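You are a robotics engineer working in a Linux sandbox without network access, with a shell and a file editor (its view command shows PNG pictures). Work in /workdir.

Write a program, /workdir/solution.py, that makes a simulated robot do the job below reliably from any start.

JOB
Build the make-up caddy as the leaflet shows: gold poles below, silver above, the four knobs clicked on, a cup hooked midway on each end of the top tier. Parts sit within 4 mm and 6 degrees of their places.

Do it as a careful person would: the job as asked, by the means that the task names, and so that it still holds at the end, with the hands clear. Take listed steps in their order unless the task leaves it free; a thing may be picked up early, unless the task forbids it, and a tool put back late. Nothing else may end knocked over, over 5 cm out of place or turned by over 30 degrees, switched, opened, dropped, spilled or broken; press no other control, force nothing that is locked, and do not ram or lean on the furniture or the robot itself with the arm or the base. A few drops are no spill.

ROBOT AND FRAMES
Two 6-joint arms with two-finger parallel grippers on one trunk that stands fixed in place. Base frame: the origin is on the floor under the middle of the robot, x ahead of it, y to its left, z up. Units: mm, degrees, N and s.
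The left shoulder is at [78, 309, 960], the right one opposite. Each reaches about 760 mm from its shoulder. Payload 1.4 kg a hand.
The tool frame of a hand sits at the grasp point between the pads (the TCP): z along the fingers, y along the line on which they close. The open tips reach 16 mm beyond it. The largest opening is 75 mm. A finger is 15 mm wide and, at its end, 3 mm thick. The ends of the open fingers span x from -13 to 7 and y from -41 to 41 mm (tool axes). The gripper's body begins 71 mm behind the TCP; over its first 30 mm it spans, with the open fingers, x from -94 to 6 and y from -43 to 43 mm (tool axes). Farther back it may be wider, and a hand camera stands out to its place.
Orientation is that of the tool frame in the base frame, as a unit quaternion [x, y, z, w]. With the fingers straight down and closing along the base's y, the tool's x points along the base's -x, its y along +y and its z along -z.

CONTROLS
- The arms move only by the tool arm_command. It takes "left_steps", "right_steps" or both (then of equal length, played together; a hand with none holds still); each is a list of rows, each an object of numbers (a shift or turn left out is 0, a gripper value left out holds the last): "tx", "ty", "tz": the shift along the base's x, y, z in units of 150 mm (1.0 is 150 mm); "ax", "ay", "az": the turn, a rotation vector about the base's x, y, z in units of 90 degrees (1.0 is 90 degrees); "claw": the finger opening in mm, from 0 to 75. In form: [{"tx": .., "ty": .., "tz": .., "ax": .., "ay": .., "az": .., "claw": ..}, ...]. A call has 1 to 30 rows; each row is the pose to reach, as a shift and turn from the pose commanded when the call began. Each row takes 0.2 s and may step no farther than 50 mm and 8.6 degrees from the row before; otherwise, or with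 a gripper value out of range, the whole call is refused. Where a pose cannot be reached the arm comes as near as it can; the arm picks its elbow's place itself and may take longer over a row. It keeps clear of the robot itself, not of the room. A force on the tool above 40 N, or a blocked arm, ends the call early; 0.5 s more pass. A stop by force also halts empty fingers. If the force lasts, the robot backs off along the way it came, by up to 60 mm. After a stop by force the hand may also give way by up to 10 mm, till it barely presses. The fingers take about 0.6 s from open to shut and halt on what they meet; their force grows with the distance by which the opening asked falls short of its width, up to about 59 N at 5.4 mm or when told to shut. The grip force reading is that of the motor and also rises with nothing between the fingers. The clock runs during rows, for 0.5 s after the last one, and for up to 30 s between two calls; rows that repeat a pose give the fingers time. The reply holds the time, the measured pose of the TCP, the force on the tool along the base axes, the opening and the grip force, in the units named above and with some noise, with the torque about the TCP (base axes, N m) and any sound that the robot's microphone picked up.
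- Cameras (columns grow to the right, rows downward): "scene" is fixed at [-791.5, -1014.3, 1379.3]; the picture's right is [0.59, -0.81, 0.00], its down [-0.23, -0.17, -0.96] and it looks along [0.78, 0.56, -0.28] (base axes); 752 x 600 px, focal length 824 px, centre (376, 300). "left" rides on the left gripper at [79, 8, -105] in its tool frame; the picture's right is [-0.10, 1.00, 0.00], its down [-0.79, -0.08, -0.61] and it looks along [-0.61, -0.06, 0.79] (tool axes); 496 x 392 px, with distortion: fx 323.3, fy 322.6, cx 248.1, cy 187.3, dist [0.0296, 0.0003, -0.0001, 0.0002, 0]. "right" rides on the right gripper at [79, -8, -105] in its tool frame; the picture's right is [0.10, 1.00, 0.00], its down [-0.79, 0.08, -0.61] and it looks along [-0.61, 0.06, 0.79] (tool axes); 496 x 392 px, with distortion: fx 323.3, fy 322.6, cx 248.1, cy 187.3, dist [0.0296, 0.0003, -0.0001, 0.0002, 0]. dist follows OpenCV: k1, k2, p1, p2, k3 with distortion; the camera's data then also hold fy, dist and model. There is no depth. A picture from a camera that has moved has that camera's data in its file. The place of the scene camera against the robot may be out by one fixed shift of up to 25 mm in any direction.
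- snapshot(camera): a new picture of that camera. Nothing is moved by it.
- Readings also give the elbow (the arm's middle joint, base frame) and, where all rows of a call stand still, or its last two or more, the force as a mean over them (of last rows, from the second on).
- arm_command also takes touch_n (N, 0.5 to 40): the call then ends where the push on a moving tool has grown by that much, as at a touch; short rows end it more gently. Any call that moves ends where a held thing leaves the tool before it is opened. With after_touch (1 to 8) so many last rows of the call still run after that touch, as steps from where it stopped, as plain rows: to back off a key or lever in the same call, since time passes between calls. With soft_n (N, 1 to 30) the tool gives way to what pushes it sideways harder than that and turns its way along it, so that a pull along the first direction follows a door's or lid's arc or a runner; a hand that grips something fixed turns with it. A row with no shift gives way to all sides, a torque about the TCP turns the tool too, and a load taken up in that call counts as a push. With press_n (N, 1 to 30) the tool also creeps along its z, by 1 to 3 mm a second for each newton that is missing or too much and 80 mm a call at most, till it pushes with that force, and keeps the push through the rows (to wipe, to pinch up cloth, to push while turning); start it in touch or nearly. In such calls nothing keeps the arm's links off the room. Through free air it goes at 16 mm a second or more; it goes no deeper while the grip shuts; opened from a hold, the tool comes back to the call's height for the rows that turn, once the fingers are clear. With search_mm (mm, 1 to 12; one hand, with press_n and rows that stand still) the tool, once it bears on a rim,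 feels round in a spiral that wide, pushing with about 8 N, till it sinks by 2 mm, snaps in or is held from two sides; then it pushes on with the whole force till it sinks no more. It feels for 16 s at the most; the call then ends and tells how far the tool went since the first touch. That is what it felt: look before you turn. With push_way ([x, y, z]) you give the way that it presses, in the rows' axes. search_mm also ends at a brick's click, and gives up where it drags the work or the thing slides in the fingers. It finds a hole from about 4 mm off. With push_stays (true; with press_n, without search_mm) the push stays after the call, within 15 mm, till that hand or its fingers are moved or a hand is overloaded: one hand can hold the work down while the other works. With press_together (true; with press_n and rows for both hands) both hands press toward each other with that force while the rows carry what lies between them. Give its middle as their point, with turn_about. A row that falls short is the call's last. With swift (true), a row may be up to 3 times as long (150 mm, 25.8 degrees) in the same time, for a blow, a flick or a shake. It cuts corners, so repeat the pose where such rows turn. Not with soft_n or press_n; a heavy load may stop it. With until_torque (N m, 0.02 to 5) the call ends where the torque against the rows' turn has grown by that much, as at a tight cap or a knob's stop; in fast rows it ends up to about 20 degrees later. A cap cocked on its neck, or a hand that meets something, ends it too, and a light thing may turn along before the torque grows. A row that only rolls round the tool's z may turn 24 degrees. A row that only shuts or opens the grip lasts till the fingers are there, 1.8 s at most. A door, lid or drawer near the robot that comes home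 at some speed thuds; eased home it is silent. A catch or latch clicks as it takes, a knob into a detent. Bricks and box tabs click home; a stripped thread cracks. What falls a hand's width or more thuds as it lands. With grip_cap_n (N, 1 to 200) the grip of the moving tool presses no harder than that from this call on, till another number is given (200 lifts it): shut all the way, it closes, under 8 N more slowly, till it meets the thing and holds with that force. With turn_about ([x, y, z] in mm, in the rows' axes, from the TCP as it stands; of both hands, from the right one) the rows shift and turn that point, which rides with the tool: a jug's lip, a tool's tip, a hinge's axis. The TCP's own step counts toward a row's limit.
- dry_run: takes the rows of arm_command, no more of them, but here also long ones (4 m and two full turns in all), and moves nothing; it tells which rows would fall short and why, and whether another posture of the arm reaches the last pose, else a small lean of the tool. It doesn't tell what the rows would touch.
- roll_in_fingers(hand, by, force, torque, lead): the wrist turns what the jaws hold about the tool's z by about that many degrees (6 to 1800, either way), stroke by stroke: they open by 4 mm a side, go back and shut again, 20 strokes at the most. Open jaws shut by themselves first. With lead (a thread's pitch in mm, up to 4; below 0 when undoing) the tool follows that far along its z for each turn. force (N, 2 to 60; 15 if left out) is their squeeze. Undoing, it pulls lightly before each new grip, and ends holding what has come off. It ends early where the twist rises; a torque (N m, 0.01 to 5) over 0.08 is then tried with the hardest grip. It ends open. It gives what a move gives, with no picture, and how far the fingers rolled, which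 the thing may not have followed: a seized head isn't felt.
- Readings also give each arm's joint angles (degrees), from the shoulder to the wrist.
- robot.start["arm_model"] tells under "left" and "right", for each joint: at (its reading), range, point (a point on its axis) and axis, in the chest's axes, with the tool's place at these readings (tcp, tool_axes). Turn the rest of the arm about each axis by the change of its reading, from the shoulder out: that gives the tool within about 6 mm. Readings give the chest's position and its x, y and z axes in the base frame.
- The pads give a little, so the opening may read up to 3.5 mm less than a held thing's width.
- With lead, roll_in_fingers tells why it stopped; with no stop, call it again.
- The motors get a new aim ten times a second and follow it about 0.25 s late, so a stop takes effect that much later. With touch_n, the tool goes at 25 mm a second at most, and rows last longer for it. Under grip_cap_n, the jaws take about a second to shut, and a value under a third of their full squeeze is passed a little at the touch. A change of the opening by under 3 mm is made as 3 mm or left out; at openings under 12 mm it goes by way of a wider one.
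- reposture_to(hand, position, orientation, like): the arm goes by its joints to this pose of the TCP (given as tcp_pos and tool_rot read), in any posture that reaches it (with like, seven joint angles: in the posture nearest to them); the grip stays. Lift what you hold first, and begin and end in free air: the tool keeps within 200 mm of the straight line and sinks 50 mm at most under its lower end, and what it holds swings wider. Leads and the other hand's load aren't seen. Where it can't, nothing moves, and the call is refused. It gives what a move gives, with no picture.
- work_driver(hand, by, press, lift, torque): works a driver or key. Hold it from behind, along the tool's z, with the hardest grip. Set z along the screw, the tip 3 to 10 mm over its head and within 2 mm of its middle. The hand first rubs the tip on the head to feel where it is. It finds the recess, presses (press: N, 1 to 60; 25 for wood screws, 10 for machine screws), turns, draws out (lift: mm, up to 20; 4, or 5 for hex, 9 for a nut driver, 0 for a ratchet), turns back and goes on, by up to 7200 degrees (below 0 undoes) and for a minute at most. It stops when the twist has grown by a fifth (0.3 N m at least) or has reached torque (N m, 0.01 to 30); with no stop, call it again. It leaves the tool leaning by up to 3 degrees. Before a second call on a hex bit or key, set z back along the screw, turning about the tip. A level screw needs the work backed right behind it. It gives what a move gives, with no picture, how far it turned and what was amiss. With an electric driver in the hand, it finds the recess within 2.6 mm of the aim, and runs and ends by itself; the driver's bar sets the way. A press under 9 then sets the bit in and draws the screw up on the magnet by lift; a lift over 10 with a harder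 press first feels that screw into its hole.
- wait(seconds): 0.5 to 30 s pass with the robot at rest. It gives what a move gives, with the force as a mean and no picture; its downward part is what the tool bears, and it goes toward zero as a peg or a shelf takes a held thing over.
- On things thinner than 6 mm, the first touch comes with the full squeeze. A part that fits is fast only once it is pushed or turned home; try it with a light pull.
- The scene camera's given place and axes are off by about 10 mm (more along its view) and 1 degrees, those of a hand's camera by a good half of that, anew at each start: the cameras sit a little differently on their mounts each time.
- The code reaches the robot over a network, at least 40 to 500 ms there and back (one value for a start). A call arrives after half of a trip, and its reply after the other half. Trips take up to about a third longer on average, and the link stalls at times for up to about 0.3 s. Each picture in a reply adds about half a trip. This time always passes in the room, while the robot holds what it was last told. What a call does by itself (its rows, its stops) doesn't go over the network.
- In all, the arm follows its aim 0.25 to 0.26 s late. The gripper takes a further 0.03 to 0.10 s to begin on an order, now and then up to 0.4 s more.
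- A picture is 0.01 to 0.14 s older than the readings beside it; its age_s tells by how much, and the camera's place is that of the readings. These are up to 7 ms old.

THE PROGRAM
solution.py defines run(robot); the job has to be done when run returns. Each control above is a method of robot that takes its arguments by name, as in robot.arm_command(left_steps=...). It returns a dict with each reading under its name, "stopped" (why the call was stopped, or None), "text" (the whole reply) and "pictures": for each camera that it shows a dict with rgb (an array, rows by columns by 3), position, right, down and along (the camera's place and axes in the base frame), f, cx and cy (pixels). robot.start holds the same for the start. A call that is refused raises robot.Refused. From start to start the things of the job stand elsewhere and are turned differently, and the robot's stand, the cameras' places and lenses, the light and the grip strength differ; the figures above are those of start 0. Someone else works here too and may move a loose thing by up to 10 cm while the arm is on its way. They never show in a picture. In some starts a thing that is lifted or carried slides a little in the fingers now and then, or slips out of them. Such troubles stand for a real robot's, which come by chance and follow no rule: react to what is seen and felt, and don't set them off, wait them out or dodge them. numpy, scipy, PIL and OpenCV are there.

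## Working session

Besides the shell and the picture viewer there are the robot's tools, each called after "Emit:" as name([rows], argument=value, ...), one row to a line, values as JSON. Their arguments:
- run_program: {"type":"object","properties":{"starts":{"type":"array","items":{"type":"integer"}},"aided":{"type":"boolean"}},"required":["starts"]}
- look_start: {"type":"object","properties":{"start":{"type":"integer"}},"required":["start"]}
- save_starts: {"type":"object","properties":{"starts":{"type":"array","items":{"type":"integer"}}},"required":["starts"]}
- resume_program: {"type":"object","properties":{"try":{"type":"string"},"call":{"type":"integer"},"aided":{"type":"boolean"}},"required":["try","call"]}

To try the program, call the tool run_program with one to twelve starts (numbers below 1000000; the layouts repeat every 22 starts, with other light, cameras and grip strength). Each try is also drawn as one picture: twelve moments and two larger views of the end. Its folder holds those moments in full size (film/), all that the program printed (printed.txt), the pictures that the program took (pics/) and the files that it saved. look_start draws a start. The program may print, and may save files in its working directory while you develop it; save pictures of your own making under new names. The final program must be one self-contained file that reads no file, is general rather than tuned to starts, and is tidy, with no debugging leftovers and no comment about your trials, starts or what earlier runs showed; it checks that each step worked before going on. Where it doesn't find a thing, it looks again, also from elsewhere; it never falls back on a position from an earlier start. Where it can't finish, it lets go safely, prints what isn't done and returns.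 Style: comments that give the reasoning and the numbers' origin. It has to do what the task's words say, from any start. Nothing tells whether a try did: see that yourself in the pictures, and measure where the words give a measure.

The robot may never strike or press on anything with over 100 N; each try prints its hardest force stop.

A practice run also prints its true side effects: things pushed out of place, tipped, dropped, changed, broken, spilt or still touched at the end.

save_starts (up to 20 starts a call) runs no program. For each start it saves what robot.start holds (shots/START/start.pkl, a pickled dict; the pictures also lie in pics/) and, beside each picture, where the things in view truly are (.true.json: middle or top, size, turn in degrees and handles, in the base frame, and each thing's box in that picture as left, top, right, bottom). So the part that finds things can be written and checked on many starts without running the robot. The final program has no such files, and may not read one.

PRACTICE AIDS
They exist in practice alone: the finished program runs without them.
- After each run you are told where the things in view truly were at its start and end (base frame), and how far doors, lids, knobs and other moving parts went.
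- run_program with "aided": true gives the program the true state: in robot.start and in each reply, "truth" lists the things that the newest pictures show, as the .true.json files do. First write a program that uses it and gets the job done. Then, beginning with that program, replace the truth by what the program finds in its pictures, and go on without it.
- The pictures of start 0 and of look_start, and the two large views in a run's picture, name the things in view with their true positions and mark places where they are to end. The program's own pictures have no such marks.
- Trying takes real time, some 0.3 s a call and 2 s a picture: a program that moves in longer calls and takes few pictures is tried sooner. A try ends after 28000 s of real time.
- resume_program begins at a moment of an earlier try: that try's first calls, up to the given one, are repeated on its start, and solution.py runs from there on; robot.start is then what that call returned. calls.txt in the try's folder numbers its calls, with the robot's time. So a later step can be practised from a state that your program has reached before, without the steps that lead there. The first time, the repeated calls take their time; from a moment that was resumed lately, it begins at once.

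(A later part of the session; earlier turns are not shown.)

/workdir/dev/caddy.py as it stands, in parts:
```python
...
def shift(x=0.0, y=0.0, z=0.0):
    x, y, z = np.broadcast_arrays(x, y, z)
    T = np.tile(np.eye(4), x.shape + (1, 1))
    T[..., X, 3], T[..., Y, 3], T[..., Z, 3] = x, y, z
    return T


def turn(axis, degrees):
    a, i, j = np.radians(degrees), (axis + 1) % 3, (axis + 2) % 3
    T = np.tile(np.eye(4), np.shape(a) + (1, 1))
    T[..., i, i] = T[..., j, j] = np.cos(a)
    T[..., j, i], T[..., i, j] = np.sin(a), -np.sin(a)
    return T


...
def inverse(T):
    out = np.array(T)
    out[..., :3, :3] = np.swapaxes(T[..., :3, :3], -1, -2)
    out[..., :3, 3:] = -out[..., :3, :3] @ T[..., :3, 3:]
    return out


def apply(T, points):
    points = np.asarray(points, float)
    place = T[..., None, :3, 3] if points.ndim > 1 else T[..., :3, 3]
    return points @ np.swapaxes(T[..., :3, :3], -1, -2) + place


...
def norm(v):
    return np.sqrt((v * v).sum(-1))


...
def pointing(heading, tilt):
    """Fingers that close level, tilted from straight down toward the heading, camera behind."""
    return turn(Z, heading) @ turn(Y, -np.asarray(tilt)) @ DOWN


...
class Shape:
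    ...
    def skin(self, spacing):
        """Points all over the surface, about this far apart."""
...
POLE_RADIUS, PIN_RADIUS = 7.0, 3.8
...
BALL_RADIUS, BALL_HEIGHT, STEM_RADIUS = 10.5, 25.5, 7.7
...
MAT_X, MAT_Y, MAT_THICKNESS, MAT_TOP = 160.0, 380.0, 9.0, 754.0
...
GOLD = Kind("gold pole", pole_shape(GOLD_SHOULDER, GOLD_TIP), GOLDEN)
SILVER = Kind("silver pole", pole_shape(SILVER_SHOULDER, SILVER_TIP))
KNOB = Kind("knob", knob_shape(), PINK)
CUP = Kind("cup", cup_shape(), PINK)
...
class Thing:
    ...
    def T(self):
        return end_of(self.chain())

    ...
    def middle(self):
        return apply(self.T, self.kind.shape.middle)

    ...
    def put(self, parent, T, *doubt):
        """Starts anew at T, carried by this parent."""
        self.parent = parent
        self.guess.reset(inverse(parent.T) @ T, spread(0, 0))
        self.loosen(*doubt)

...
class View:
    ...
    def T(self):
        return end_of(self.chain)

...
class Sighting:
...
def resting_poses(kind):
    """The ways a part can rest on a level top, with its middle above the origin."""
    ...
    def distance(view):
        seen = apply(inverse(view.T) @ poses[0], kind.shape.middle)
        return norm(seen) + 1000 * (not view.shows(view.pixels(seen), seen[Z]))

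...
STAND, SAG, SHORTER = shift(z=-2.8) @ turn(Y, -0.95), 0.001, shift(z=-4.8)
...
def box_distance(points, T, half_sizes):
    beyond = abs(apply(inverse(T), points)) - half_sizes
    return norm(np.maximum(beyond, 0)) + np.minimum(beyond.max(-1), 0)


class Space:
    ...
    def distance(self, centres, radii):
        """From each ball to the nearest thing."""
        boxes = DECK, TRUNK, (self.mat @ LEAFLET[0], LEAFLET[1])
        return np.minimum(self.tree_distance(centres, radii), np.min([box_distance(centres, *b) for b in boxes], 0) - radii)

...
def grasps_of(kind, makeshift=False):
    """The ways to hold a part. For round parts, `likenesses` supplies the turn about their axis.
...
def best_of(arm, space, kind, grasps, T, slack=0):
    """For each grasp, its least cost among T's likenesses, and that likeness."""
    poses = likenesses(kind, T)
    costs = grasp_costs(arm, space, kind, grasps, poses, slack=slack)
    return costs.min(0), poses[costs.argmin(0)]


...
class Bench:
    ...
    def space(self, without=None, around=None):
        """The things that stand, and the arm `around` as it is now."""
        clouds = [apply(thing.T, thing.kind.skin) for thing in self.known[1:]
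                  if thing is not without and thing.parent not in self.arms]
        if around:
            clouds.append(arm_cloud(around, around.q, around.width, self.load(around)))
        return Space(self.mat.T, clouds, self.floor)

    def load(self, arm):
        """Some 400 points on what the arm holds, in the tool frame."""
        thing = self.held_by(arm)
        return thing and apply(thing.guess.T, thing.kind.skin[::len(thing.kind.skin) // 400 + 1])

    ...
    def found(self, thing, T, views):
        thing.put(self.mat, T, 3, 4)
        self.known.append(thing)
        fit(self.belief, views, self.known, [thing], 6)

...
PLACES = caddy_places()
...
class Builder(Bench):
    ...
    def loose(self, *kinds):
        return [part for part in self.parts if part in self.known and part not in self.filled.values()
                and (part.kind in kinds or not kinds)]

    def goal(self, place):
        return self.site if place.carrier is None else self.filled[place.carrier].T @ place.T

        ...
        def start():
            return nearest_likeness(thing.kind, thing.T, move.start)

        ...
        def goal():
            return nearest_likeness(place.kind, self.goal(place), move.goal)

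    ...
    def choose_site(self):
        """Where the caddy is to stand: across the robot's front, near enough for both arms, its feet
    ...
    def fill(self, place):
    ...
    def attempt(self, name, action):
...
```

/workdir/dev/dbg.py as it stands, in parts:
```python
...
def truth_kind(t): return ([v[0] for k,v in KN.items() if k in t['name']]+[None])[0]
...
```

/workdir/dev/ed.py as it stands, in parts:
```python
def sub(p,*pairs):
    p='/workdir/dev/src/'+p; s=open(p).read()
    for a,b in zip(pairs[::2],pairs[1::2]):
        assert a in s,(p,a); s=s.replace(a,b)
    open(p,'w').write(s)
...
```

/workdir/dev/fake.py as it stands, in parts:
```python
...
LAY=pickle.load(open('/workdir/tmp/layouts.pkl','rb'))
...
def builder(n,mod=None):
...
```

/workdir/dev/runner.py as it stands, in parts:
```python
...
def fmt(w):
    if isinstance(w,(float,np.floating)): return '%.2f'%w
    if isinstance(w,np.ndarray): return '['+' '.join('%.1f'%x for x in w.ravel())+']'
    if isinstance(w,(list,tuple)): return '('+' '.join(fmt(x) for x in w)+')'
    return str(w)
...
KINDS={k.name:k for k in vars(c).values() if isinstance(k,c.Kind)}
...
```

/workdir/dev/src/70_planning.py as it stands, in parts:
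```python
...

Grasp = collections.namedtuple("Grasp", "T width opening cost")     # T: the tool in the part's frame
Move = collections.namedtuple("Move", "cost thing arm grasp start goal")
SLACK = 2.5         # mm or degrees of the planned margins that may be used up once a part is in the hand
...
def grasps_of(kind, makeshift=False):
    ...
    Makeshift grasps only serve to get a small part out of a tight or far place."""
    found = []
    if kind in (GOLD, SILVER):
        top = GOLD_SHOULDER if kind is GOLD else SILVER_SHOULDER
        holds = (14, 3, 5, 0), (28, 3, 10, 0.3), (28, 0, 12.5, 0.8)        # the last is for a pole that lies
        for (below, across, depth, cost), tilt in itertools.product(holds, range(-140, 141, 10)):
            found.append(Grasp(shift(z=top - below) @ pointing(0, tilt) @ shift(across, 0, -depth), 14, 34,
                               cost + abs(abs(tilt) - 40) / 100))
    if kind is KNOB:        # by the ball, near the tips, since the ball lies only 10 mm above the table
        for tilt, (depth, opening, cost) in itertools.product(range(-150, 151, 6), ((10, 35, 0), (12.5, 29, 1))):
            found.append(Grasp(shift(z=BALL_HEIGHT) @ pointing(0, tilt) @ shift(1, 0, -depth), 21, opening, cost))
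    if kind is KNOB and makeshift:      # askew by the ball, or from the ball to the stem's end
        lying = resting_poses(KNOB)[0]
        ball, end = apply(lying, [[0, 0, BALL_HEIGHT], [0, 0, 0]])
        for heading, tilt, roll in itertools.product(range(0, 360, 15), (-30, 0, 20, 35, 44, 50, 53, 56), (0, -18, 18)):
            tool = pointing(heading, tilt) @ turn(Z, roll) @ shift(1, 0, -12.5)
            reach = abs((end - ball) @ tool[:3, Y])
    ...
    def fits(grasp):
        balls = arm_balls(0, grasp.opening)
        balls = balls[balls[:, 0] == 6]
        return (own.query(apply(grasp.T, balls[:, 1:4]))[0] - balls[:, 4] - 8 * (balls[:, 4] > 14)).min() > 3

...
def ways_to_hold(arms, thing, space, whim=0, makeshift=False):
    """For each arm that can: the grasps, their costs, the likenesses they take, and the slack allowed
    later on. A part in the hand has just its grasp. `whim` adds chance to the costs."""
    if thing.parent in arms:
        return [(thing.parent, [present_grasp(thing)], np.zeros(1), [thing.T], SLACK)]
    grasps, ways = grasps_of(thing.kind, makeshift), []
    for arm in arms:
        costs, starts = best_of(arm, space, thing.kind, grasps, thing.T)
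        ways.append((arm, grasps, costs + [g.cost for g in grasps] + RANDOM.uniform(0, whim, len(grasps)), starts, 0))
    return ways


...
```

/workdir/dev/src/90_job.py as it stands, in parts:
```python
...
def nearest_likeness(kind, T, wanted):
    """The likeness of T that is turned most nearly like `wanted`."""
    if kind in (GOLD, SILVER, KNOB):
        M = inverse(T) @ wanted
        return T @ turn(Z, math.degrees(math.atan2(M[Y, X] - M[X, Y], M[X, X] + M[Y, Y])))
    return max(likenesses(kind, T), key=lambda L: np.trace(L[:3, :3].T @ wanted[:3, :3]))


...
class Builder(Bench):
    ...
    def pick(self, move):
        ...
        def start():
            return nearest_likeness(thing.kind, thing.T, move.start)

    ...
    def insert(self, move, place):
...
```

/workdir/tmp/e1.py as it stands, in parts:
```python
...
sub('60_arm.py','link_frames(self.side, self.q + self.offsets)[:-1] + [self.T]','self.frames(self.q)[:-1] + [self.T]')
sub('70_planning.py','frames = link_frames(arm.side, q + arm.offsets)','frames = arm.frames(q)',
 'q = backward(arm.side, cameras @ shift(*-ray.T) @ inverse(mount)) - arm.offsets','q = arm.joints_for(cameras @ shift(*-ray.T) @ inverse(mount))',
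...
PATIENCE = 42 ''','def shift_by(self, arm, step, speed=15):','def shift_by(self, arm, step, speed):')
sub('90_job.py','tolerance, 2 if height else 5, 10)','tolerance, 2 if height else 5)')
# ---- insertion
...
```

```bash
cd /workdir/dev; cat > t42.py <<'E'
from fake import *
caddy.note=lambda *a:None
b,F=builder('16'); k=max(b.loose(KNOB),key=lambda t:t.middle[0]); sp=b.space(without=k); print(k.middle,apply(k.T,[0,0,BALL_HEIGHT]),b.mat.T[:3,3])
for a in b.arms:
    g=grasps_of(KNOB,True); out=[]
    for dx in range(-10,30,2):
        a.stand.T=shift(dx)@STAND; cs,_=best_of(a,sp,KNOB,g,k.T); out.append((dx,round(float(cs.min()),1)))
    print(a.name,out)
for n,L in enumerate(LAY if isinstance(LAY,list) else LAY.values()):
    r=[(round(min(norm(np.array(t['centre'])-[80,s*300,960]) for s in (1,-1))),t['name'].split()[-1],t['centre'][:2]) for t in L if 'board' not in t['name'] and truth_kind(t)]
    print(n,sorted(r)[-2:])
E
python3 t42.py; grep -n "prepare\|detour\|pick\| at \|width" /workdir/runs/015_start16/log.txt | head -20; python3 -c "
import pickle
s=pickle.load(open('/workdir/shots/16/start.pkl','rb')); print(s['arm_model']['left'])" 2>&1 | cut -c1-1500
```

```text
[714.     8.   754.74] [707.54  11.73 755.56] [ 453.92 -105.81  754.  ]
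left [(-10, inf), (-8, inf), (-6, inf), (-4, inf), (-2, inf), (0, inf), (2, inf), (4, inf), (6, inf), (8, inf), (10, inf), (12, inf), (14, inf), (16, 2.6), (18, 2.0), (20, 1.6), (22, 1.3), (24, 1.2), (26, 1.0), (28, 0.9)]
right [(-10, inf), (-8, inf), (-6, inf), (-4, inf), (-2, inf), (0, inf), (2, inf), (4, inf), (6, inf), (8, inf), (10, inf), (12, inf), (14, inf), (16, inf), (18, inf), (20, inf), (22, inf), (24, 2.9), (26, 2.2), (28, 1.8)]
0 [(653, 'tier', [695.0, 195.0]), (669, 'knob', [661.0, 32.0])]
1 [(543, 'base', [507.0, 22.0]), (583, 'knob', [607.0, -159.0])]
2 [(526, 'cup', [529.0, -96.0]), (539, 'tier', [547.0, 111.0])]
3 [(638, 'base', [620.0, -15.0]), (703, 'tier', [752.0, 228.0])]
4 [(549, 'tier', [569.0, 142.0]), (727, 'knob', [714.0, 8.0])]
5 [(511, 'tier', [509.0, -499.0]), (553, 'tier', [567.0, 123.0])]
6 [(447, 'tier', [482.0, 324.0]), (501, 'base', [499.0, 97.0])]
7 [(606, 'cup', [632.0, 132.0]), (615, 'tier', [662.0, 255.0])]
8 [(591, 'knob', [620.0, -171.0]), (701, 'knob', [685.0, -12.0])]
9 [(515, 'tier', [551.0, -379.0]), (586, 'tier', [603.0, 118.0])]
10 [(648, 'tier', [699.0, -309.0]), (714, 'tier', [759.0, 192.0])]
11 [(589, 'tier', [636.0, -297.0]), (626, 'tier', [675.0, 277.0])]
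12 [(582, 'base', [554.0, -17.0]), (644, 'cup', [674.0, 136.0])]
13 [(582, 'tier', [624.0, 229.0]), (674, 'knob', [677.0, -65.0])]
14 [(584, 'knob', [560.0, 32.0]), (632, 'tier', [653.0, 117.0])]
15 [(594, 'tier', [641.0, -321.0]), (691, 'cup', [699.0, 53.0])]
16 [(603, 'tier', [649.0, 247.0]), (656, 'base', [635.0, 3.0])]
17 [(636, 'base', [656.0, -104.0]), (680, 'knob', [662.0, 7.0])]
18 [(528, 'base', [547.0, -136.0]), (549, 'tier', [580.0, 179.0])]
19 [(570, 'tier', [600.0, 170.0]), (596, 'base', [598.0, -71.0])]
22:105 197 prepare cup [408.2 -378.0 777.3] False 0.23
23:105 197 prepare cup [431.9 180.8 776.6] False 0.39
24:105 197 prepare knob [412.9 -314.7 764.9] False 0.04
25:105 197 prepare knob [578.2 -161.8 764.3] False 0.47
26:105 197 prepare knob [267.0 122.3 754.2] False 0.53
27:105 197 prepare knob [712.3 -17.3 755.1] False inf
31:109 210   pick base [0.4 -0.7 0.2 -0.2 -0.1 -0.1]
34:112 214   pick base [0.7 -0.7 -0.3 -0.2 -0.1 0.1]
35:113 216   at [0.6 -0.4 -0.2 -0.0 -0.1 0.1] [-1.3 -0.5 1.1]
36:114 218   width 2.60 2.00
50:128 233 prepare cup [408.0 -378.2 777.0] False 0.23
51:128 233 prepare cup [431.8 180.6 776.5] False 0.40
52:128 233 prepare knob [412.7 -314.9 764.7] False 0.04
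53:128 233 prepare knob [578.0 -162.0 764.0] False 0.50
54:128 233 prepare knob [266.9 122.3 754.2] False 0.55
55:128 233 prepare knob [712.3 -17.6 754.9] False inf
60:132 246   pick gold pole [-0.1 -0.4 -0.0 0.0 -0.0 -0.0]
63:134 250   pick gold pole [-0.3 -0.8 -0.2 0.1 0.0 -0.0]
64:135 253   at [-0.1 0.6 0.1 0.2 -0.1 0.1] [-0.5 -0.9 0.7]
65:136 254   width 12.50 14
{'at': [47.14, 23.46, 0.0, 74.52, 81.78, 90.2, 46.81], 'range': [[-148.0, 173.0], [-88.0, 118.0], [0.0, 0.0], [2.0, 175.0], [-88.0, 88.0], [2.0, 178.0], [-118.0, 118.0]], 'point': [[60.0, 300.0, -40.9], [73.6, 285.3, 0.0], [73.6, 285.3, 0.0], [145.1, 208.3, 242.2], [315.8, 24.3, 267.6], [342.9, -4.8, 193.8], [316.2, 24.1, 158.3]], 'axis': [[0.0, 0.0, -1.0], [0.733, 0.6802, 0.0], [0.0, 0.0, 0.0], [0.733, 0.6802, 0.0], [0.733, 0.6802, 0.0], [0.6802, -0.733, 0.0043], [-0.0055, 0.0007, 1.0]], 'slides': [False, False, False, False, False, False, False], 'tcp': [272.9, 24.3, 27.1], 'tool_axes': [[-1.0, 0.0058, -0.0055], [0.0058, 1.0, -0.0007], [0.0055, -0.0007, -1.0]]}
```

```bash
cd /workdir/dev; cat > t43.py <<'E'
"""planner test: one part dropped at a random place/pose while the caddy is partly built"""
from fake import *
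kind={k.name.split()[0]:k for k in KINDS.values()}[sys.argv[1]]; caddy.print=lambda *a:None
for seed in range(int(sys.argv[2]),int(sys.argv[3])):
    rng=np.random.default_rng(seed); lay=seed%20; b,F=builder(str(lay)); rec=[]; caddy.note=lambda *w: rec.append(w)
    for t in b.loose(KNOB,CUP):
        if norm((t.middle-[430,-20,0])[:2])<150 : b.known.remove(t)
    b.choose_site(); b.base.put(b.mat,b.site,0,0); b.filled['base']=b.base
    names=[p.name for p in PLACES.values() if p.kind is kind]; target=names[rng.integers(len(names))]
    for p in list(PLACES.values())[1:]:
        if p.name==target: break
        t=next(t for t in b.parts if t.kind is p.kind and t not in b.filled.values())
        if t not in b.known: b.known.append(t)
        t.put(b.filled[p.carrier],b.goal(p),0,0); t.seated=True; b.filled[p.name]=t
    t=[t for t in b.parts if t.kind is kind and t not in b.filled.values()]; home=t[0].middle
    for x in t:
        if x in b.known: b.known.remove(x)
    t=t[0]; rests=resting_poses(kind)[kind in (GOLD,SILVER):][:1 if kind is KNOB else 9]; near=[home,b.goal(PLACES[target])[:3,3]][seed//2%2]
    for _ in range(3000):
        T=shift(*(near[:2]+rng.normal(size=2)*70),754)@turn(Z,rng.uniform(0,360))@rests[rng.integers(len(rests))]; pts=apply(T,kind.skin[::5]); m=apply(inverse(b.mat.T),pts)
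        on=(abs(m[:,:2])<[MAT_X,MAT_Y]).all(1)
        if not on.any(): T=shift(z=-9)@T
        if (on.all() or not on.any()) and pts[:,0].min()>190 and b.space().distance(pts,0.).min()>2 and box_distance(pts,b.site,(100,60,50)).min()>0: break
    t.put(b.mat,T,0,0); b.known.append(t); b.tidy=lambda:None; t0=time.process_time()
    for k in range(4):
        if target not in b.filled: b.attempt(target,lambda:b.fill(PLACES[target]))
    print(seed,target,fmt(t.middle if target not in b.filled else apply(T,kind.shape.middle)),'axis',fmt(T[:3,2]),'OK' if target in b.filled else 'FAIL',[fmt(min(w[1])) if w[0]==' direct' else 'd'+fmt(w[1]) for w in rec if w[0] in(' direct',' detour')][:8],[str(w[2])[:25] for w in rec if w[0]=='TROUBLE'][:2],'%.0f'%(time.process_time()-t0),flush=True)
E
(python3 t43.py silver 0 20 > /workdir/tmp/a.txt & python3 t43.py gold 0 20 > /workdir/tmp/b.txt; wait); cat /workdir/tmp/[ab].txt | tr -d "'" | cut -c1-200
```

```text
0 silver pole 4 [396.9 -467.1 752.0] axis [0.5 0.9 0.0] OK [2.54] [] 1
1 silver pole 2 [387.6 -294.2 761.0] axis [0.9 -0.3 0.0] OK [inf, d42.86, inf, d3.81, 1.28] [] 10
2 silver pole 4 [325.1 -54.7 761.0] axis [-0.7 -0.7 0.0] OK [1.62] [] 4
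3 silver pole 4 [267.0 -68.4 752.0] axis [-0.4 -0.9 0.0] OK [1.47] [] 1
4 silver pole 3 [327.1 -357.1 752.0] axis [0.3 -0.9 0.0] OK [3.13] [] 3
5 silver pole 3 [319.5 -289.8 752.0] axis [-0.2 1.0 0.0] OK [1.40] [] 26
6 silver pole 2 [576.2 131.8 761.0] axis [0.7 0.7 0.0] FAIL [inf, dinf, inf, dinf, inf, dinf, inf, dinf] [no grasp brings the silve, no grasp brings the silve] 6
7 silver pole 4 [354.2 -237.6 761.0] axis [1.0 0.0 0.0] OK [4.27] [] 1
8 silver pole 3 [389.5 -417.3 752.0] axis [0.2 -1.0 0.0] OK [2.41] [] 3
9 silver pole 2 [400.0 -391.5 761.0] axis [0.2 -1.0 0.0] OK [1.92] [] 1
10 silver pole 4 [373.4 -208.8 761.0] axis [0.9 -0.4 0.0] OK [2.60] [] 1
11 silver pole 1 [621.3 -60.7 761.0] axis [1.0 0.2 0.0] FAIL [inf, dinf, inf, dinf, inf, dinf, inf, dinf] [no grasp brings the silve, no grasp brings the silve] 4
12 silver pole 3 [298.5 -292.5 752.0] axis [0.6 -0.8 0.0] OK [1.97] [] 3
13 silver pole 4 [223.6 -376.9 752.0] axis [-0.1 1.0 0.0] OK [inf, d6.02, 1.80] [] 4
14 silver pole 1 [670.1 -190.8 752.0] axis [-0.6 -0.8 0.0] FAIL [inf, dinf, inf, dinf, inf, dinf, inf, dinf] [no grasp brings the silve, no grasp brings the silve] 5
15 silver pole 4 [438.5 -228.7 761.0] axis [1.0 0.3 0.0] OK [inf, d42.54, inf, d39.77, 5.09] [] 6
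16 silver pole 3 [455.3 -421.3 761.0] axis [0.7 -0.7 0.0] OK [inf, d3.59, 1.63] [] 3
17 silver pole 3 [492.1 -375.6 761.0] axis [-0.7 0.7 0.0] OK [5.04] [] 1
18 silver pole 4 [523.0 -23.7 761.0] axis [-0.6 -0.8 0.0] FAIL [inf, dinf, inf, dinf, inf, dinf, inf, dinf] [no grasp brings the silve, no grasp brings the silve] 7
19 silver pole 3 [298.0 -15.2 752.0] axis [-0.6 -0.8 0.0] OK [2.42] [] 4
0 gold pole 4 [496.3 260.6 761.0] axis [0.9 -0.4 0.0] OK [inf, d5.45, 2.57] [] 3
1 gold pole 2 [409.3 195.6 761.0] axis [0.5 -0.9 0.0] OK [3.92] [] 1
2 gold pole 4 [325.1 -54.7 761.0] axis [-0.7 -0.7 0.0] OK [1.28] [] 1
3 gold pole 4 [267.0 -68.4 752.0] axis [-0.4 -0.9 0.0] OK [2.39] [] 2
4 gold pole 3 [406.8 345.2 752.0] axis [0.9 0.5 0.0] FAIL [inf, dinf, inf, dinf, inf, dinf, inf, dinf] [no grasp brings the gold , no grasp brings the gold ] 6
5 gold pole 3 [332.4 296.0 752.0] axis [-0.2 1.0 0.0] OK [1.16] [] 1
6 gold pole 2 [501.8 124.6 761.0] axis [1.0 0.1 0.0] OK [inf, d38.54, inf, d5.90, 4.56] [] 7
7 gold pole 4 [354.2 -237.6 761.0] axis [1.0 0.0 0.0] OK [2.89] [] 2
8 gold pole 3 [382.1 168.7 752.0] axis [0.2 -1.0 0.0] OK [5.00] [] 2
9 gold pole 2 [352.7 86.4 761.0] axis [0.6 -0.8 0.0] OK [1.88] [] 1
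10 gold pole 4 [373.4 -208.8 761.0] axis [0.9 -0.4 0.0] OK [2.84] [] 2
11 gold pole 1 [621.3 -60.7 761.0] axis [1.0 0.2 0.0] OK [inf, d35.63, inf, d35.57, inf, d34.20, inf, d6.68] [no grasp brings the gold ] 8
12 gold pole 3 [288.6 293.4 752.0] axis [0.6 -0.8 0.0] OK [3.22] [] 2
13 gold pole 4 [236.5 313.0 752.0] axis [-0.1 1.0 0.0] OK [4.88] [] 2
14 gold pole 1 [670.1 -190.8 752.0] axis [-0.6 -0.8 0.0] FAIL [inf, dinf, inf, dinf, inf, dinf, inf, dinf] [no grasp brings the gold , no grasp brings the gold ] 6
15 gold pole 4 [438.5 -228.7 761.0] axis [1.0 0.3 0.0] OK [inf, d36.83, 1.95] [] 3
16 gold pole 3 [244.5 206.4 752.0] axis [0.6 0.8 0.0] OK [1.44] [] 1
17 gold pole 3 [355.8 249.1 752.0] axis [-0.8 -0.6 0.0] OK [2.24] [] 2
18 gold pole 4 [317.4 -13.9 761.0] axis [0.8 -0.5 0.0] OK [3.30] [] 2
19 gold pole 3 [298.0 -15.2 752.0] axis [-0.6 -0.8 0.0] OK [1.86] [] 2
```

```bash
cd /workdir/dev; cat > /workdir/tmp/e4.py <<'E'
import sys; sys.path.insert(0,'/workdir/dev')
from ed import *
sub('70_planning.py','''Grasp = collections.namedtuple("Grasp", "T width opening cost")     # T: the tool in the part's frame
''','''# T is the tool in the part's frame; `swing` is how the closing jaws turn the part before that holds.
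Grasp = collections.namedtuple("Grasp", "T width opening cost swing", defaults=[np.eye(4)])
''','''    if kind is KNOB:        # by the ball''','''    if kind in (GOLD, SILVER) and makeshift:        # askew across a pole that lies
        lying = resting_poses(kind)[1]
        for along, way, askew, tilt in itertools.product((-25, 0, 20), (0, 180), range(-54, 55, 18), (0, 20, 35, 44, 50)):
            spot = inverse(lying) @ shift(along, 0, POLE_RADIUS)
            found.append(Grasp(spot @ pointing(way, tilt) @ shift(-2, 0, -12.5), 14, round(32 + 0.8 * abs(askew)),
                               2 + abs(askew) / 18, spot @ turn(Z, askew) @ inverse(spot)))
    if kind is KNOB:        # by the ball''','apply(grasp.T, balls[:, 1:4])','apply(grasp.swing @ grasp.T, balls[:, 1:4])',
'costs, starts = best_of(arm, space, thing.kind, grasps, thing.T)','costs, starts = best_of(arm, space, thing.kind, [g._replace(T=g.swing @ g.T) for g in grasps], thing.T)')
sub('90_job.py','return nearest_likeness(thing.kind, thing.T, move.start)','return nearest_likeness(thing.kind, thing.T, move.start) @ grasp.swing')
E
python3 /workdir/tmp/e4.py; python3 build.py; (python3 t43.py silver 0 30 > /workdir/tmp/a.txt & python3 t43.py gold 0 30 > /workdir/tmp/b.txt; wait); cat /workdir/tmp/[ab].txt | tr -d "'" | grep inf | cut -c1-200
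```

```text
1 silver pole 2 [387.6 -294.2 761.0] axis [0.9 -0.3 0.0] OK [inf, d7.07, 2.55] [] 3
6 silver pole 2 [576.2 131.8 761.0] axis [0.7 0.7 0.0] OK [inf, d6.56, 1.24] [] 2
11 silver pole 1 [621.3 -60.7 761.0] axis [1.0 0.2 0.0] OK [inf, d42.65, inf, d8.23, 2.71] [] 3
13 silver pole 4 [223.6 -376.9 752.0] axis [-0.1 1.0 0.0] OK [inf, d4.67, 1.45] [] 3
14 silver pole 1 [670.1 -190.8 752.0] axis [-0.6 -0.8 0.0] OK [inf, d4.54, 1.47] [] 2
15 silver pole 4 [438.5 -228.7 761.0] axis [1.0 0.3 0.0] OK [inf, d9.72, 3.51] [] 4
16 silver pole 3 [455.3 -421.3 761.0] axis [0.7 -0.7 0.0] OK [inf, d4.30, 1.81] [] 3
18 silver pole 4 [523.0 -23.7 761.0] axis [-0.6 -0.8 0.0] OK [inf, d6.69, 1.46] [] 22
24 silver pole 2 [464.0 -386.2 761.0] axis [-1.0 -0.0 0.0] OK [inf, d2.79, 2.14] [] 2
25 silver pole 3 [413.5 -207.5 761.0] axis [1.0 -0.1 0.0] OK [inf, d4.70, 2.87] [] 5
26 silver pole 4 [408.1 -163.9 761.0] axis [-0.0 1.0 0.0] OK [inf, d5.82, 2.12] [] 8
27 silver pole 1 [536.4 -98.8 761.0] axis [-0.4 0.9 0.0] OK [inf, d6.51, 1.61] [] 3
28 silver pole 3 [492.3 -338.1 761.0] axis [1.0 0.2 0.0] OK [inf, d10.06, 5.77] [] 3
0 gold pole 4 [496.3 260.6 761.0] axis [0.9 -0.4 0.0] OK [inf, d5.16, 2.57] [] 2
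4 gold pole 3 [406.8 345.2 752.0] axis [0.9 0.5 0.0] OK [inf, d41.26, inf, d6.44, 3.37] [] 4
6 gold pole 2 [501.8 124.6 761.0] axis [1.0 0.1 0.0] OK [inf, d5.84, 3.61] [] 4
11 gold pole 1 [621.3 -60.7 761.0] axis [1.0 0.2 0.0] OK [inf, d35.08, inf, d34.47, inf, d35.09, inf, d34.66] [no grasp brings the gold ] 7
14 gold pole 1 [670.1 -190.8 752.0] axis [-0.6 -0.8 0.0] OK [inf, d5.47, 1.28] [] 2
15 gold pole 4 [438.5 -228.7 761.0] axis [1.0 0.3 0.0] OK [inf, d4.36, 2.11] [] 3
24 gold pole 2 [467.5 128.4 761.0] axis [-0.8 -0.6 0.0] OK [inf, d4.92, 1.39] [] 3
```

```bash
cd /workdir; cat solution.py
```

```text
import sys; sys.path.insert(0,'/workdir/dev')
from runner import *
def run(robot): whole(robot)
```

Emit:
run_program(starts=[23,25,26,29,5,15,32,34], aided=true)

```text
start 23: the program ran to its end; ended at 1219 s after 1084 calls; force stops 0; side effects: none; picture: runs/016_start23/film.png
truly, at the start (base frame, mm): pink caddy base middle [498.0, -82.0, 775.0], turned -92.0 degrees; white caddy tier middle [587.0, 155.0, 767.0], turned 92.0 degrees; white caddy tier middle [529.0, -348.0, 767.0], turned -92.0 degrees; long gold pole middle [349.0, 268.0, 813.0], turned -92.0 degrees; short silver pole middle [327.0, -421.0, 797.0], turned -92.0 degrees; long gold pole middle [348.0, 216.0, 813.0], turned -92.0 degrees; short silver pole middle [328.0, -369.0, 797.0], turned -92.0 degrees; long gold pole middle [346.0, 164.0, 813.0], turned -92.0 degrees; short silver pole middle [330.0, -317.0, 797.0], turned -92.0 degrees; long gold pole middle [344.0, 112.0, 813.0], turned -92.0 degrees; short silver pole middle [332.0, -265.0, 797.0], turned -92.0 degrees; pink hanging cup middle [417.0, 64.0, 776.0], turned 140.0 degrees; pink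 hanging cup middle [415.0, -330.0, 776.0], turned 18.0 degrees; pink ball knob middle [685.0, -12.0, 755.0], turned 51.0 degrees; pink ball knob middle [456.0, 230.0, 764.0], turned 154.0 degrees; pink ball knob middle [620.0, -171.0, 758.0], turned 7.0 degrees
truly, at the end (base frame, mm): pink caddy base middle [425.0, -18.0, 775.0], turned -92.0 degrees; white caddy tier middle [426.0, -18.0, 877.0], turned 88.0 degrees; white caddy tier middle [426.0, -18.0, 955.0], turned -92.0 degrees; long gold pole middle [477.0, 68.0, 833.0], turned -46.0 degrees; long gold pole middle [381.0, 72.0, 833.0], turned -93.0 degrees; short silver pole middle [375.0, -104.0, 919.0], turned -121.0 degrees; long gold pole middle [375.0, -104.0, 833.0], turned -77.0 degrees; short silver pole middle [381.0, 72.0, 919.0], turned -33.0 degrees; long gold pole middle [470.0, -107.0, 833.0], turned -93.0 degrees; pink hanging cup middle [429.0, 95.0, 948.0], turned 178.0 degrees; pink hanging cup middle [421.0, -131.0, 948.0], turned -2.0 degrees; pink ball knob middle [470.0, -107.0, 973.0], turned 140.0 degrees; pink ball knob middle [477.0, 69.0, 973.0], turned 179.0 degrees; pink ball knob middle [375.0, -104.0, 973.0], turned 170.0 degrees; pink ball knob middle [381.0, 72.0, 973.0], turned -177.0 degrees
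filled 17 {'base': 3, 'knob 4': 1} t 1219

start 25: the program ran to its end; ended at 2091 s after 1511 calls; force stops 0; side effects: none; picture: runs/016_start25/film.png
truly, at the start (base frame, mm): pink caddy base middle [505.0, 47.0, 775.0], turned 104.0 degrees; white caddy tier middle [662.0, 255.0, 766.0], turned -167.0 degrees; white caddy tier middle [620.0, -190.0, 767.0], turned -81.0 degrees; long gold pole middle [373.0, 395.0, 813.0], turned -87.0 degrees; short silver pole middle [407.0, -294.0, 797.0], turned -87.0 degrees; long gold pole middle [375.0, 343.0, 813.0], turned -87.0 degrees; short silver pole middle [405.0, -242.0, 797.0], turned -87.0 degrees; long gold pole middle [378.0, 292.0, 813.0], turned -87.0 degrees; short silver pole middle [402.0, -190.0, 797.0], turned -87.0 degrees; long gold pole middle [380.0, 240.0, 813.0], turned -87.0 degrees; short silver pole middle [399.0, -138.0, 797.0], turned -87.0 degrees; pink hanging cup middle [632.0, 132.0, 776.0], turned 61.0 degrees; pink hanging cup middle [458.0, -168.0, 776.0], turned 116.0 degrees; pink ball knob middle [409.0, 448.0, 754.0], turned 108.0 degrees; pink ball knob middle [452.0, 307.0, 764.0], turned -32.0 degrees; pink ball knob middle [382.0, -20.0, 764.0], turned -148.0 degrees
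truly, at the end (base frame, mm): pink caddy base middle [430.0, 7.0, 775.0], turned 95.0 degrees; white caddy tier middle [430.0, 7.0, 955.0], turned 95.0 degrees; white caddy tier middle [430.0, 8.0, 877.0], turned -85.0 degrees; long gold pole middle [471.0, 99.0, 833.0], turned -97.0 degrees; short silver pole middle [485.0, -77.0, 919.0], turned -118.0 degrees; long gold pole middle [375.0, 91.0, 833.0], turned -119.0 degrees; short silver pole middle [375.0, 91.0, 919.0], turned -103.0 degrees; long gold pole middle [389.0, -84.0, 833.0], turned -74.0 degrees; short silver pole middle [471.0, 99.0, 919.0], turned -119.0 degrees; long gold pole middle [485.0, -76.0, 833.0], turned -142.0 degrees; short silver pole middle [389.0, -84.0, 919.0], turned -160.0 degrees; pink hanging cup middle [422.0, 120.0, 948.0], turned -175.0 degrees; pink hanging cup middle [533.0, -228.0, 776.0], turned -178.0 degrees; pink ball knob middle [375.0, 91.0, 973.0], turned 31.0 degrees; pink ball knob middle [471.0, 99.0, 973.0], turned 100.0 degrees; pink ball knob middle [485.0, -77.0, 973.0], turned -153.0 degrees
filled 16 {'base': 1, 'cup 2': 8} t 2091

start 26: the program ran to its end; ended at 1321 s after 1099 calls; force stops 0; side effects: none; picture: runs/016_start26/film.png
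truly, at the start (base frame, mm): pink caddy base middle [590.0, -57.0, 775.0], turned -88.0 degrees; white caddy tier middle [577.0, 236.0, 767.0], turned -2.0 degrees; white caddy tier middle [641.0, -321.0, 767.0], turned -88.0 degrees; long gold pole middle [417.0, 281.0, 813.0], turned -88.0 degrees; short silver pole middle [444.0, -409.0, 797.0], turned -88.0 degrees; long gold pole middle [419.0, 229.0, 813.0], turned -88.0 degrees; short silver pole middle [442.0, -357.0, 797.0], turned -88.0 degrees; long gold pole middle [421.0, 177.0, 813.0], turned -88.0 degrees; short silver pole middle [440.0, -305.0, 797.0], turned -88.0 degrees; long gold pole middle [423.0, 125.0, 813.0], turned -88.0 degrees; short silver pole middle [438.0, -253.0, 797.0], turned -88.0 degrees; pink hanging cup middle [699.0, 53.0, 776.0], turned -55.0 degrees; pink hanging cup middle [399.0, -360.0, 776.0], turned -179.0 degrees; pink ball knob middle [442.0, 325.0, 759.0], turned 87.0 degrees; pink ball knob middle [479.0, 79.0, 764.0], turned 123.0 degrees; pink ball knob middle [478.0, -200.0, 764.0], turned 6.0 degrees
truly, at the end (base frame, mm): pink caddy base middle [446.0, -7.0, 775.0], turned -88.0 degrees; white caddy tier middle [446.0, -7.0, 877.0], turned -88.0 degrees; white caddy tier middle [446.0, -7.0, 955.0], turned -88.0 degrees; long gold pole middle [491.0, 82.0, 833.0], turned -44.0 degrees; short silver pole middle [496.0, -94.0, 919.0], turned -101.0 degrees; long gold pole middle [395.0, 79.0, 833.0], turned -88.0 degrees; short silver pole middle [400.0, -96.0, 919.0], turned -72.0 degrees; long gold pole middle [400.0, -97.0, 833.0], turned -57.0 degrees; short silver pole middle [395.0, 79.0, 919.0], turned -43.0 degrees; long gold pole middle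 [496.0, -94.0, 833.0], turned -132.0 degrees; short silver pole middle [491.0, 82.0, 919.0], turned -58.0 degrees; pink hanging cup middle [714.0, 51.0, 774.0], turned -45.0 degrees; pink hanging cup middle [450.0, -120.0, 948.0], turned 2.0 degrees; pink ball knob middle [395.0, 79.0, 973.0], turned 90.0 degrees; pink ball knob middle [496.0, -94.0, 973.0], turned 168.0 degrees; pink ball knob middle [491.0, 82.0, 973.0], turned 78.0 degrees
filled 16 {'base': 3, 'knob 2': 1, 'cup 1': 8} t 1321

start 29: the program ran to its end; ended at 1848 s after 1355 calls; force stops 0; side effects: none; picture: runs/016_start29/film.png
truly, at the start (base frame, mm): pink caddy base middle [505.0, -156.0, 775.0], turned 27.0 degrees; white caddy tier middle [567.0, 123.0, 766.0], turned 16.0 degrees; white caddy tier middle [509.0, -499.0, 767.0], turned -79.0 degrees; long gold pole middle [282.0, 203.0, 813.0], turned -89.0 degrees; short silver pole middle [295.0, -487.0, 797.0], turned -89.0 degrees; long gold pole middle [283.0, 151.0, 813.0], turned -89.0 degrees; short silver pole middle [294.0, -435.0, 797.0], turned -89.0 degrees; long gold pole middle [284.0, 99.0, 813.0], turned -89.0 degrees; short silver pole middle [293.0, -383.0, 797.0], turned -89.0 degrees; long gold pole middle [285.0, 47.0, 813.0], turned -89.0 degrees; short silver pole middle [292.0, -331.0, 797.0], turned -89.0 degrees; pink hanging cup middle [339.0, 131.0, 776.0], turned 36.0 degrees; pink hanging cup middle [342.0, -440.0, 776.0], turned 155.0 degrees; pink ball knob middle [350.0, 272.0, 755.0], turned -12.0 degrees; pink ball knob middle [389.0, 192.0, 764.0], turned 132.0 degrees; pink ball knob middle [236.0, -263.0, 758.0], turned -126.0 degrees
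truly, at the end (base frame, mm): pink caddy base middle [443.0, -78.0, 775.0], turned 91.0 degrees; white caddy tier middle [444.0, -77.0, 955.0], turned 91.0 degrees; white caddy tier middle [444.0, -77.0, 877.0], turned -90.0 degrees; short silver pole middle [493.0, -165.0, 919.0], turned -90.0 degrees; long gold pole middle [394.0, 10.0, 833.0], turned -61.0 degrees; short silver pole middle [397.0, -166.0, 919.0], turned -74.0 degrees; long gold pole middle [397.0, -166.0, 833.0], turned -103.0 degrees; short silver pole middle [395.0, 10.0, 919.0], turned -103.0 degrees; long gold pole middle [493.0, -165.0, 833.0], turned -133.0 degrees; pink hanging cup middle [445.0, -190.0, 948.0], turned 1.0 degrees; pink hanging cup middle [444.0, 36.0, 948.0], turned -179.0 degrees; pink ball knob middle [397.0, -166.0, 973.0], turned 78.0 degrees; pink ball knob middle [490.0, 11.0, 973.0], turned 176.0 degrees; pink ball knob middle [395.0, 10.0, 973.0], turned 84.0 degrees; pink ball knob middle [493.0, -165.0, 973.0], turned 177.0 degrees; green work board middle [404.0, -139.0, 758.0], turned -89.0 degrees
filled 17 {'base': 4, 'upper tier': 5, 'knob 3': 2} t 1847

start 5: the program ran to its end; ended at 1269 s after 1028 calls; force stops 0; side effects: none; picture: runs/016_start5/film.png
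truly, at the start (base frame, mm): pink caddy base middle [635.0, 3.0, 775.0], turned 75.0 degrees; white caddy tier middle [649.0, 247.0, 767.0], turned -120.0 degrees; white caddy tier middle [616.0, -338.0, 767.0], turned 107.0 degrees; long gold pole middle [426.0, 365.0, 813.0], turned -91.0 degrees; short silver pole middle [411.0, -324.0, 797.0], turned -91.0 degrees; long gold pole middle [425.0, 313.0, 813.0], turned -91.0 degrees; short silver pole middle [412.0, -272.0, 797.0], turned -91.0 degrees; long gold pole middle [424.0, 261.0, 813.0], turned -91.0 degrees; short silver pole middle [413.0, -220.0, 797.0], turned -91.0 degrees; long gold pole middle [423.0, 209.0, 813.0], turned -91.0 degrees; short silver pole middle [415.0, -168.0, 797.0], turned -91.0 degrees; pink hanging cup middle [511.0, 263.0, 776.0], turned -169.0 degrees; pink hanging cup middle [458.0, -354.0, 776.0], turned 101.0 degrees; pink ball knob middle [468.0, 141.0, 764.0], turned 121.0 degrees; pink ball knob middle [457.0, 330.0, 764.0], turned 1.0 degrees; pink ball knob middle [494.0, -118.0, 764.0], turned 75.0 degrees
truly, at the end (base frame, mm): pink caddy base middle [437.0, -1.0, 775.0], turned 88.0 degrees; white caddy tier middle [437.0, 0.0, 955.0], turned -92.0 degrees; white caddy tier middle [437.0, -1.0, 877.0], turned 89.0 degrees; long gold pole middle [487.0, 86.0, 833.0], turned -64.0 degrees; short silver pole middle [387.0, -87.0, 919.0], turned -75.0 degrees; long gold pole middle [391.0, 88.0, 833.0], turned -108.0 degrees; short silver pole middle [391.0, 89.0, 919.0], turned -32.0 degrees; long gold pole middle [387.0, -87.0, 833.0], turned -77.0 degrees; short silver pole middle [488.0, 86.0, 919.0], turned -91.0 degrees; long gold pole middle [483.0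, -90.0, 833.0], turned -104.0 degrees; pink hanging cup middle [440.0, 113.0, 948.0], turned 178.0 degrees; pink hanging cup middle [435.0, -113.0, 948.0], turned -2.0 degrees; pink ball knob middle [483.0, -90.0, 973.0], turned -131.0 degrees; pink ball knob middle [387.0, -87.0, 973.0], turned -171.0 degrees; pink ball knob middle [391.0, 89.0, 973.0], turned -114.0 degrees; pink ball knob middle [487.0, 86.0, 973.0], turned 179.0 degrees
filled 17 {} t 1269

start 15: the program ran to its end; ended at 275 s after 200 calls; force stops 1, the hardest at 47 N; side effects: none; picture: runs/016_start15/film.png
truly, at the start (base frame, mm): pink caddy base middle [598.0, -71.0, 775.0], turned -143.0 degrees; white caddy tier middle [600.0, 170.0, 767.0], turned -90.0 degrees; white caddy tier middle [603.0, -360.0, 767.0], turned -90.0 degrees; long gold pole middle [400.0, 249.0, 813.0], turned -90.0 degrees; short silver pole middle [403.0, -440.0, 797.0], turned -90.0 degrees; long gold pole middle [400.0, 197.0, 813.0], turned -90.0 degrees; short silver pole middle [403.0, -388.0, 797.0], turned -90.0 degrees; long gold pole middle [400.0, 145.0, 813.0], turned -90.0 degrees; short silver pole middle [403.0, -336.0, 797.0], turned -90.0 degrees; long gold pole middle [401.0, 93.0, 813.0], turned -90.0 degrees; short silver pole middle [402.0, -284.0, 797.0], turned -90.0 degrees; pink hanging cup middle [456.0, 145.0, 776.0], turned -161.0 degrees; pink hanging cup middle [483.0, -356.0, 776.0], turned 0.0 degrees; pink ball knob middle [381.0, -85.0, 764.0], turned -22.0 degrees; pink ball knob middle [343.0, -16.0, 757.0], turned -115.0 degrees; pink ball knob middle [543.0, -232.0, 764.0], turned 98.0 degrees
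truly, at the end (base frame, mm): pink caddy base middle [588.0, -69.0, 775.0], turned -144.0 degrees; white caddy tier middle [600.0, 170.0, 767.0], turned -90.0 degrees; white caddy tier middle [603.0, -360.0, 767.0], turned -90.0 degrees; long gold pole middle [400.0, 249.0, 813.0], turned -90.0 degrees; short silver pole middle [403.0, -441.0, 797.0], turned -90.0 degrees; long gold pole middle [400.0, 197.0, 813.0], turned -90.0 degrees; short silver pole middle [403.0, -389.0, 797.0], turned -90.0 degrees; long gold pole middle [400.0, 145.0, 813.0], turned -90.0 degrees; short silver pole middle [403.0, -337.0, 797.0], turned -90.0 degrees; long gold pole middle [401.0, 93.0, 813.0], turned -90.0 degrees; short silver pole middle [402.0, -285.0, 797.0], turned -90.0 degrees; pink hanging cup middle [481.0, 214.0, 776.0], turned -172.0 degrees; pink hanging cup middle [483.0, -356.0, 776.0], turned 0.0 degrees; pink ball knob middle [493.0, -425.0, 764.0], turned 137.0 degrees; pink ball knob middle [382.0, -213.0, 763.0], turned -91.0 degrees; pink ball knob middle [543.0, -232.0, 764.0], turned 101.0 degrees
limit
filled 0 {'base': 1} t 275

start 32: the program ran to its end; ended at 1094 s after 955 calls; force stops 0; side effects: none; picture: runs/016_start32/film.png
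truly, at the start (base frame, mm): pink caddy base middle [478.0, -123.0, 775.0], turned -111.0 degrees; white caddy tier middle [603.0, 118.0, 767.0], turned -21.0 degrees; white caddy tier middle [551.0, -379.0, 767.0], turned -92.0 degrees; long gold pole middle [374.0, 237.0, 813.0], turned -92.0 degrees; short silver pole middle [349.0, -452.0, 797.0], turned -92.0 degrees; long gold pole middle [372.0, 186.0, 813.0], turned -92.0 degrees; short silver pole middle [351.0, -400.0, 797.0], turned -92.0 degrees; long gold pole middle [370.0, 134.0, 813.0], turned -92.0 degrees; short silver pole middle [352.0, -348.0, 797.0], turned -92.0 degrees; long gold pole middle [368.0, 82.0, 813.0], turned -92.0 degrees; short silver pole middle [354.0, -296.0, 797.0], turned -92.0 degrees; pink hanging cup middle [311.0, 136.0, 773.0], turned 169.0 degrees; pink hanging cup middle [406.0, -375.0, 776.0], turned -14.0 degrees; pink ball knob middle [336.0, -94.0, 764.0], turned 138.0 degrees; pink ball knob middle [442.0, 99.0, 764.0], turned -113.0 degrees; pink ball knob middle [452.0, -284.0, 764.0], turned 119.0 degrees
truly, at the end (base frame, mm): pink caddy base middle [434.0, -65.0, 775.0], turned -93.0 degrees; white caddy tier middle [434.0, -65.0, 955.0], turned -93.0 degrees; white caddy tier middle [435.0, -65.0, 877.0], turned -93.0 degrees; long gold pole middle [487.0, 21.0, 833.0], turned -33.0 degrees; short silver pole middle [478.0, -155.0, 919.0], turned -123.0 degrees; long gold pole middle [391.0, 25.0, 833.0], turned -18.0 degrees; long gold pole middle [382.0, -150.0, 833.0], turned -75.0 degrees; short silver pole middle [382.0, -150.0, 919.0], turned -138.0 degrees; long gold pole middle [478.0, -155.0, 833.0], turned -108.0 degrees; short silver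 pole middle [391.0, 25.0, 919.0], turned -34.0 degrees; pink hanging cup middle [438.0, 48.0, 948.0], turned 177.0 degrees; pink hanging cup middle [428.0, -178.0, 948.0], turned -3.0 degrees; pink ball knob middle [382.0, -150.0, 973.0], turned -103.0 degrees; pink ball knob middle [487.0, 20.0, 973.0], turned 173.0 degrees; pink ball knob middle [478.0, -155.0, 973.0], turned -100.0 degrees; pink ball knob middle [391.0, 25.0, 973.0], turned 162.0 degrees
filled 17 {'knob 4': 1} t 1094

start 34: the program ran to its end; ended at 1193 s after 1038 calls; force stops 0; side effects: none; picture: runs/016_start34/film.png
truly, at the start (base frame, mm): pink caddy base middle [554.0, -17.0, 775.0], turned 131.0 degrees; white caddy tier middle [505.0, 316.0, 767.0], turned -98.0 degrees; white caddy tier middle [562.0, -280.0, 767.0], turned -76.0 degrees; long gold pole middle [380.0, 353.0, 813.0], turned -89.0 degrees; short silver pole middle [392.0, -337.0, 797.0], turned -89.0 degrees; long gold pole middle [381.0, 301.0, 813.0], turned -89.0 degrees; short silver pole middle [391.0, -285.0, 797.0], turned -89.0 degrees; long gold pole middle [382.0, 249.0, 813.0], turned -89.0 degrees; short silver pole middle [390.0, -233.0, 797.0], turned -89.0 degrees; long gold pole middle [383.0, 197.0, 813.0], turned -89.0 degrees; short silver pole middle [389.0, -181.0, 797.0], turned -89.0 degrees; pink hanging cup middle [674.0, 136.0, 773.0], turned 88.0 degrees; pink hanging cup middle [444.0, -236.0, 776.0], turned -89.0 degrees; pink ball knob middle [375.0, 143.0, 764.0], turned 150.0 degrees; pink ball knob middle [602.0, 140.0, 764.0], turned 123.0 degrees; pink ball knob middle [417.0, -133.0, 764.0], turned 151.0 degrees
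truly, at the end (base frame, mm): pink caddy base middle [455.0, -8.0, 775.0], turned 91.0 degrees; white caddy tier middle [455.0, -7.0, 955.0], turned -89.0 degrees; white caddy tier middle [455.0, -8.0, 877.0], turned -88.0 degrees; long gold pole middle [500.0, 81.0, 833.0], turned -59.0 degrees; long gold pole middle [404.0, 79.0, 833.0], turned -88.0 degrees; short silver pole middle [409.0, -96.0, 919.0], turned -133.0 degrees; long gold pole middle [409.0, -97.0, 833.0], turned -147.0 degrees; short silver pole middle [404.0, 79.0, 919.0], turned -118.0 degrees; short silver pole middle [500.0, 81.0, 919.0], turned -87.0 degrees; pink hanging cup middle [453.0, 106.0, 948.0], turned -179.0 degrees; pink hanging cup middle [459.0, -120.0, 948.0], turned 1.0 degrees; pink ball knob middle [404.0, 79.0, 973.0], turned 107.0 degrees; pink ball knob middle [409.0, -96.0, 973.0], turned 96.0 degrees; pink ball knob middle [505.0, -95.0, 973.0], turned -154.0 degrees; pink ball knob middle [500.0, 81.0, 973.0], turned -109.0 degrees
filled 17 {'knob 1': 1, 'knob 2': 2} t 1193
```

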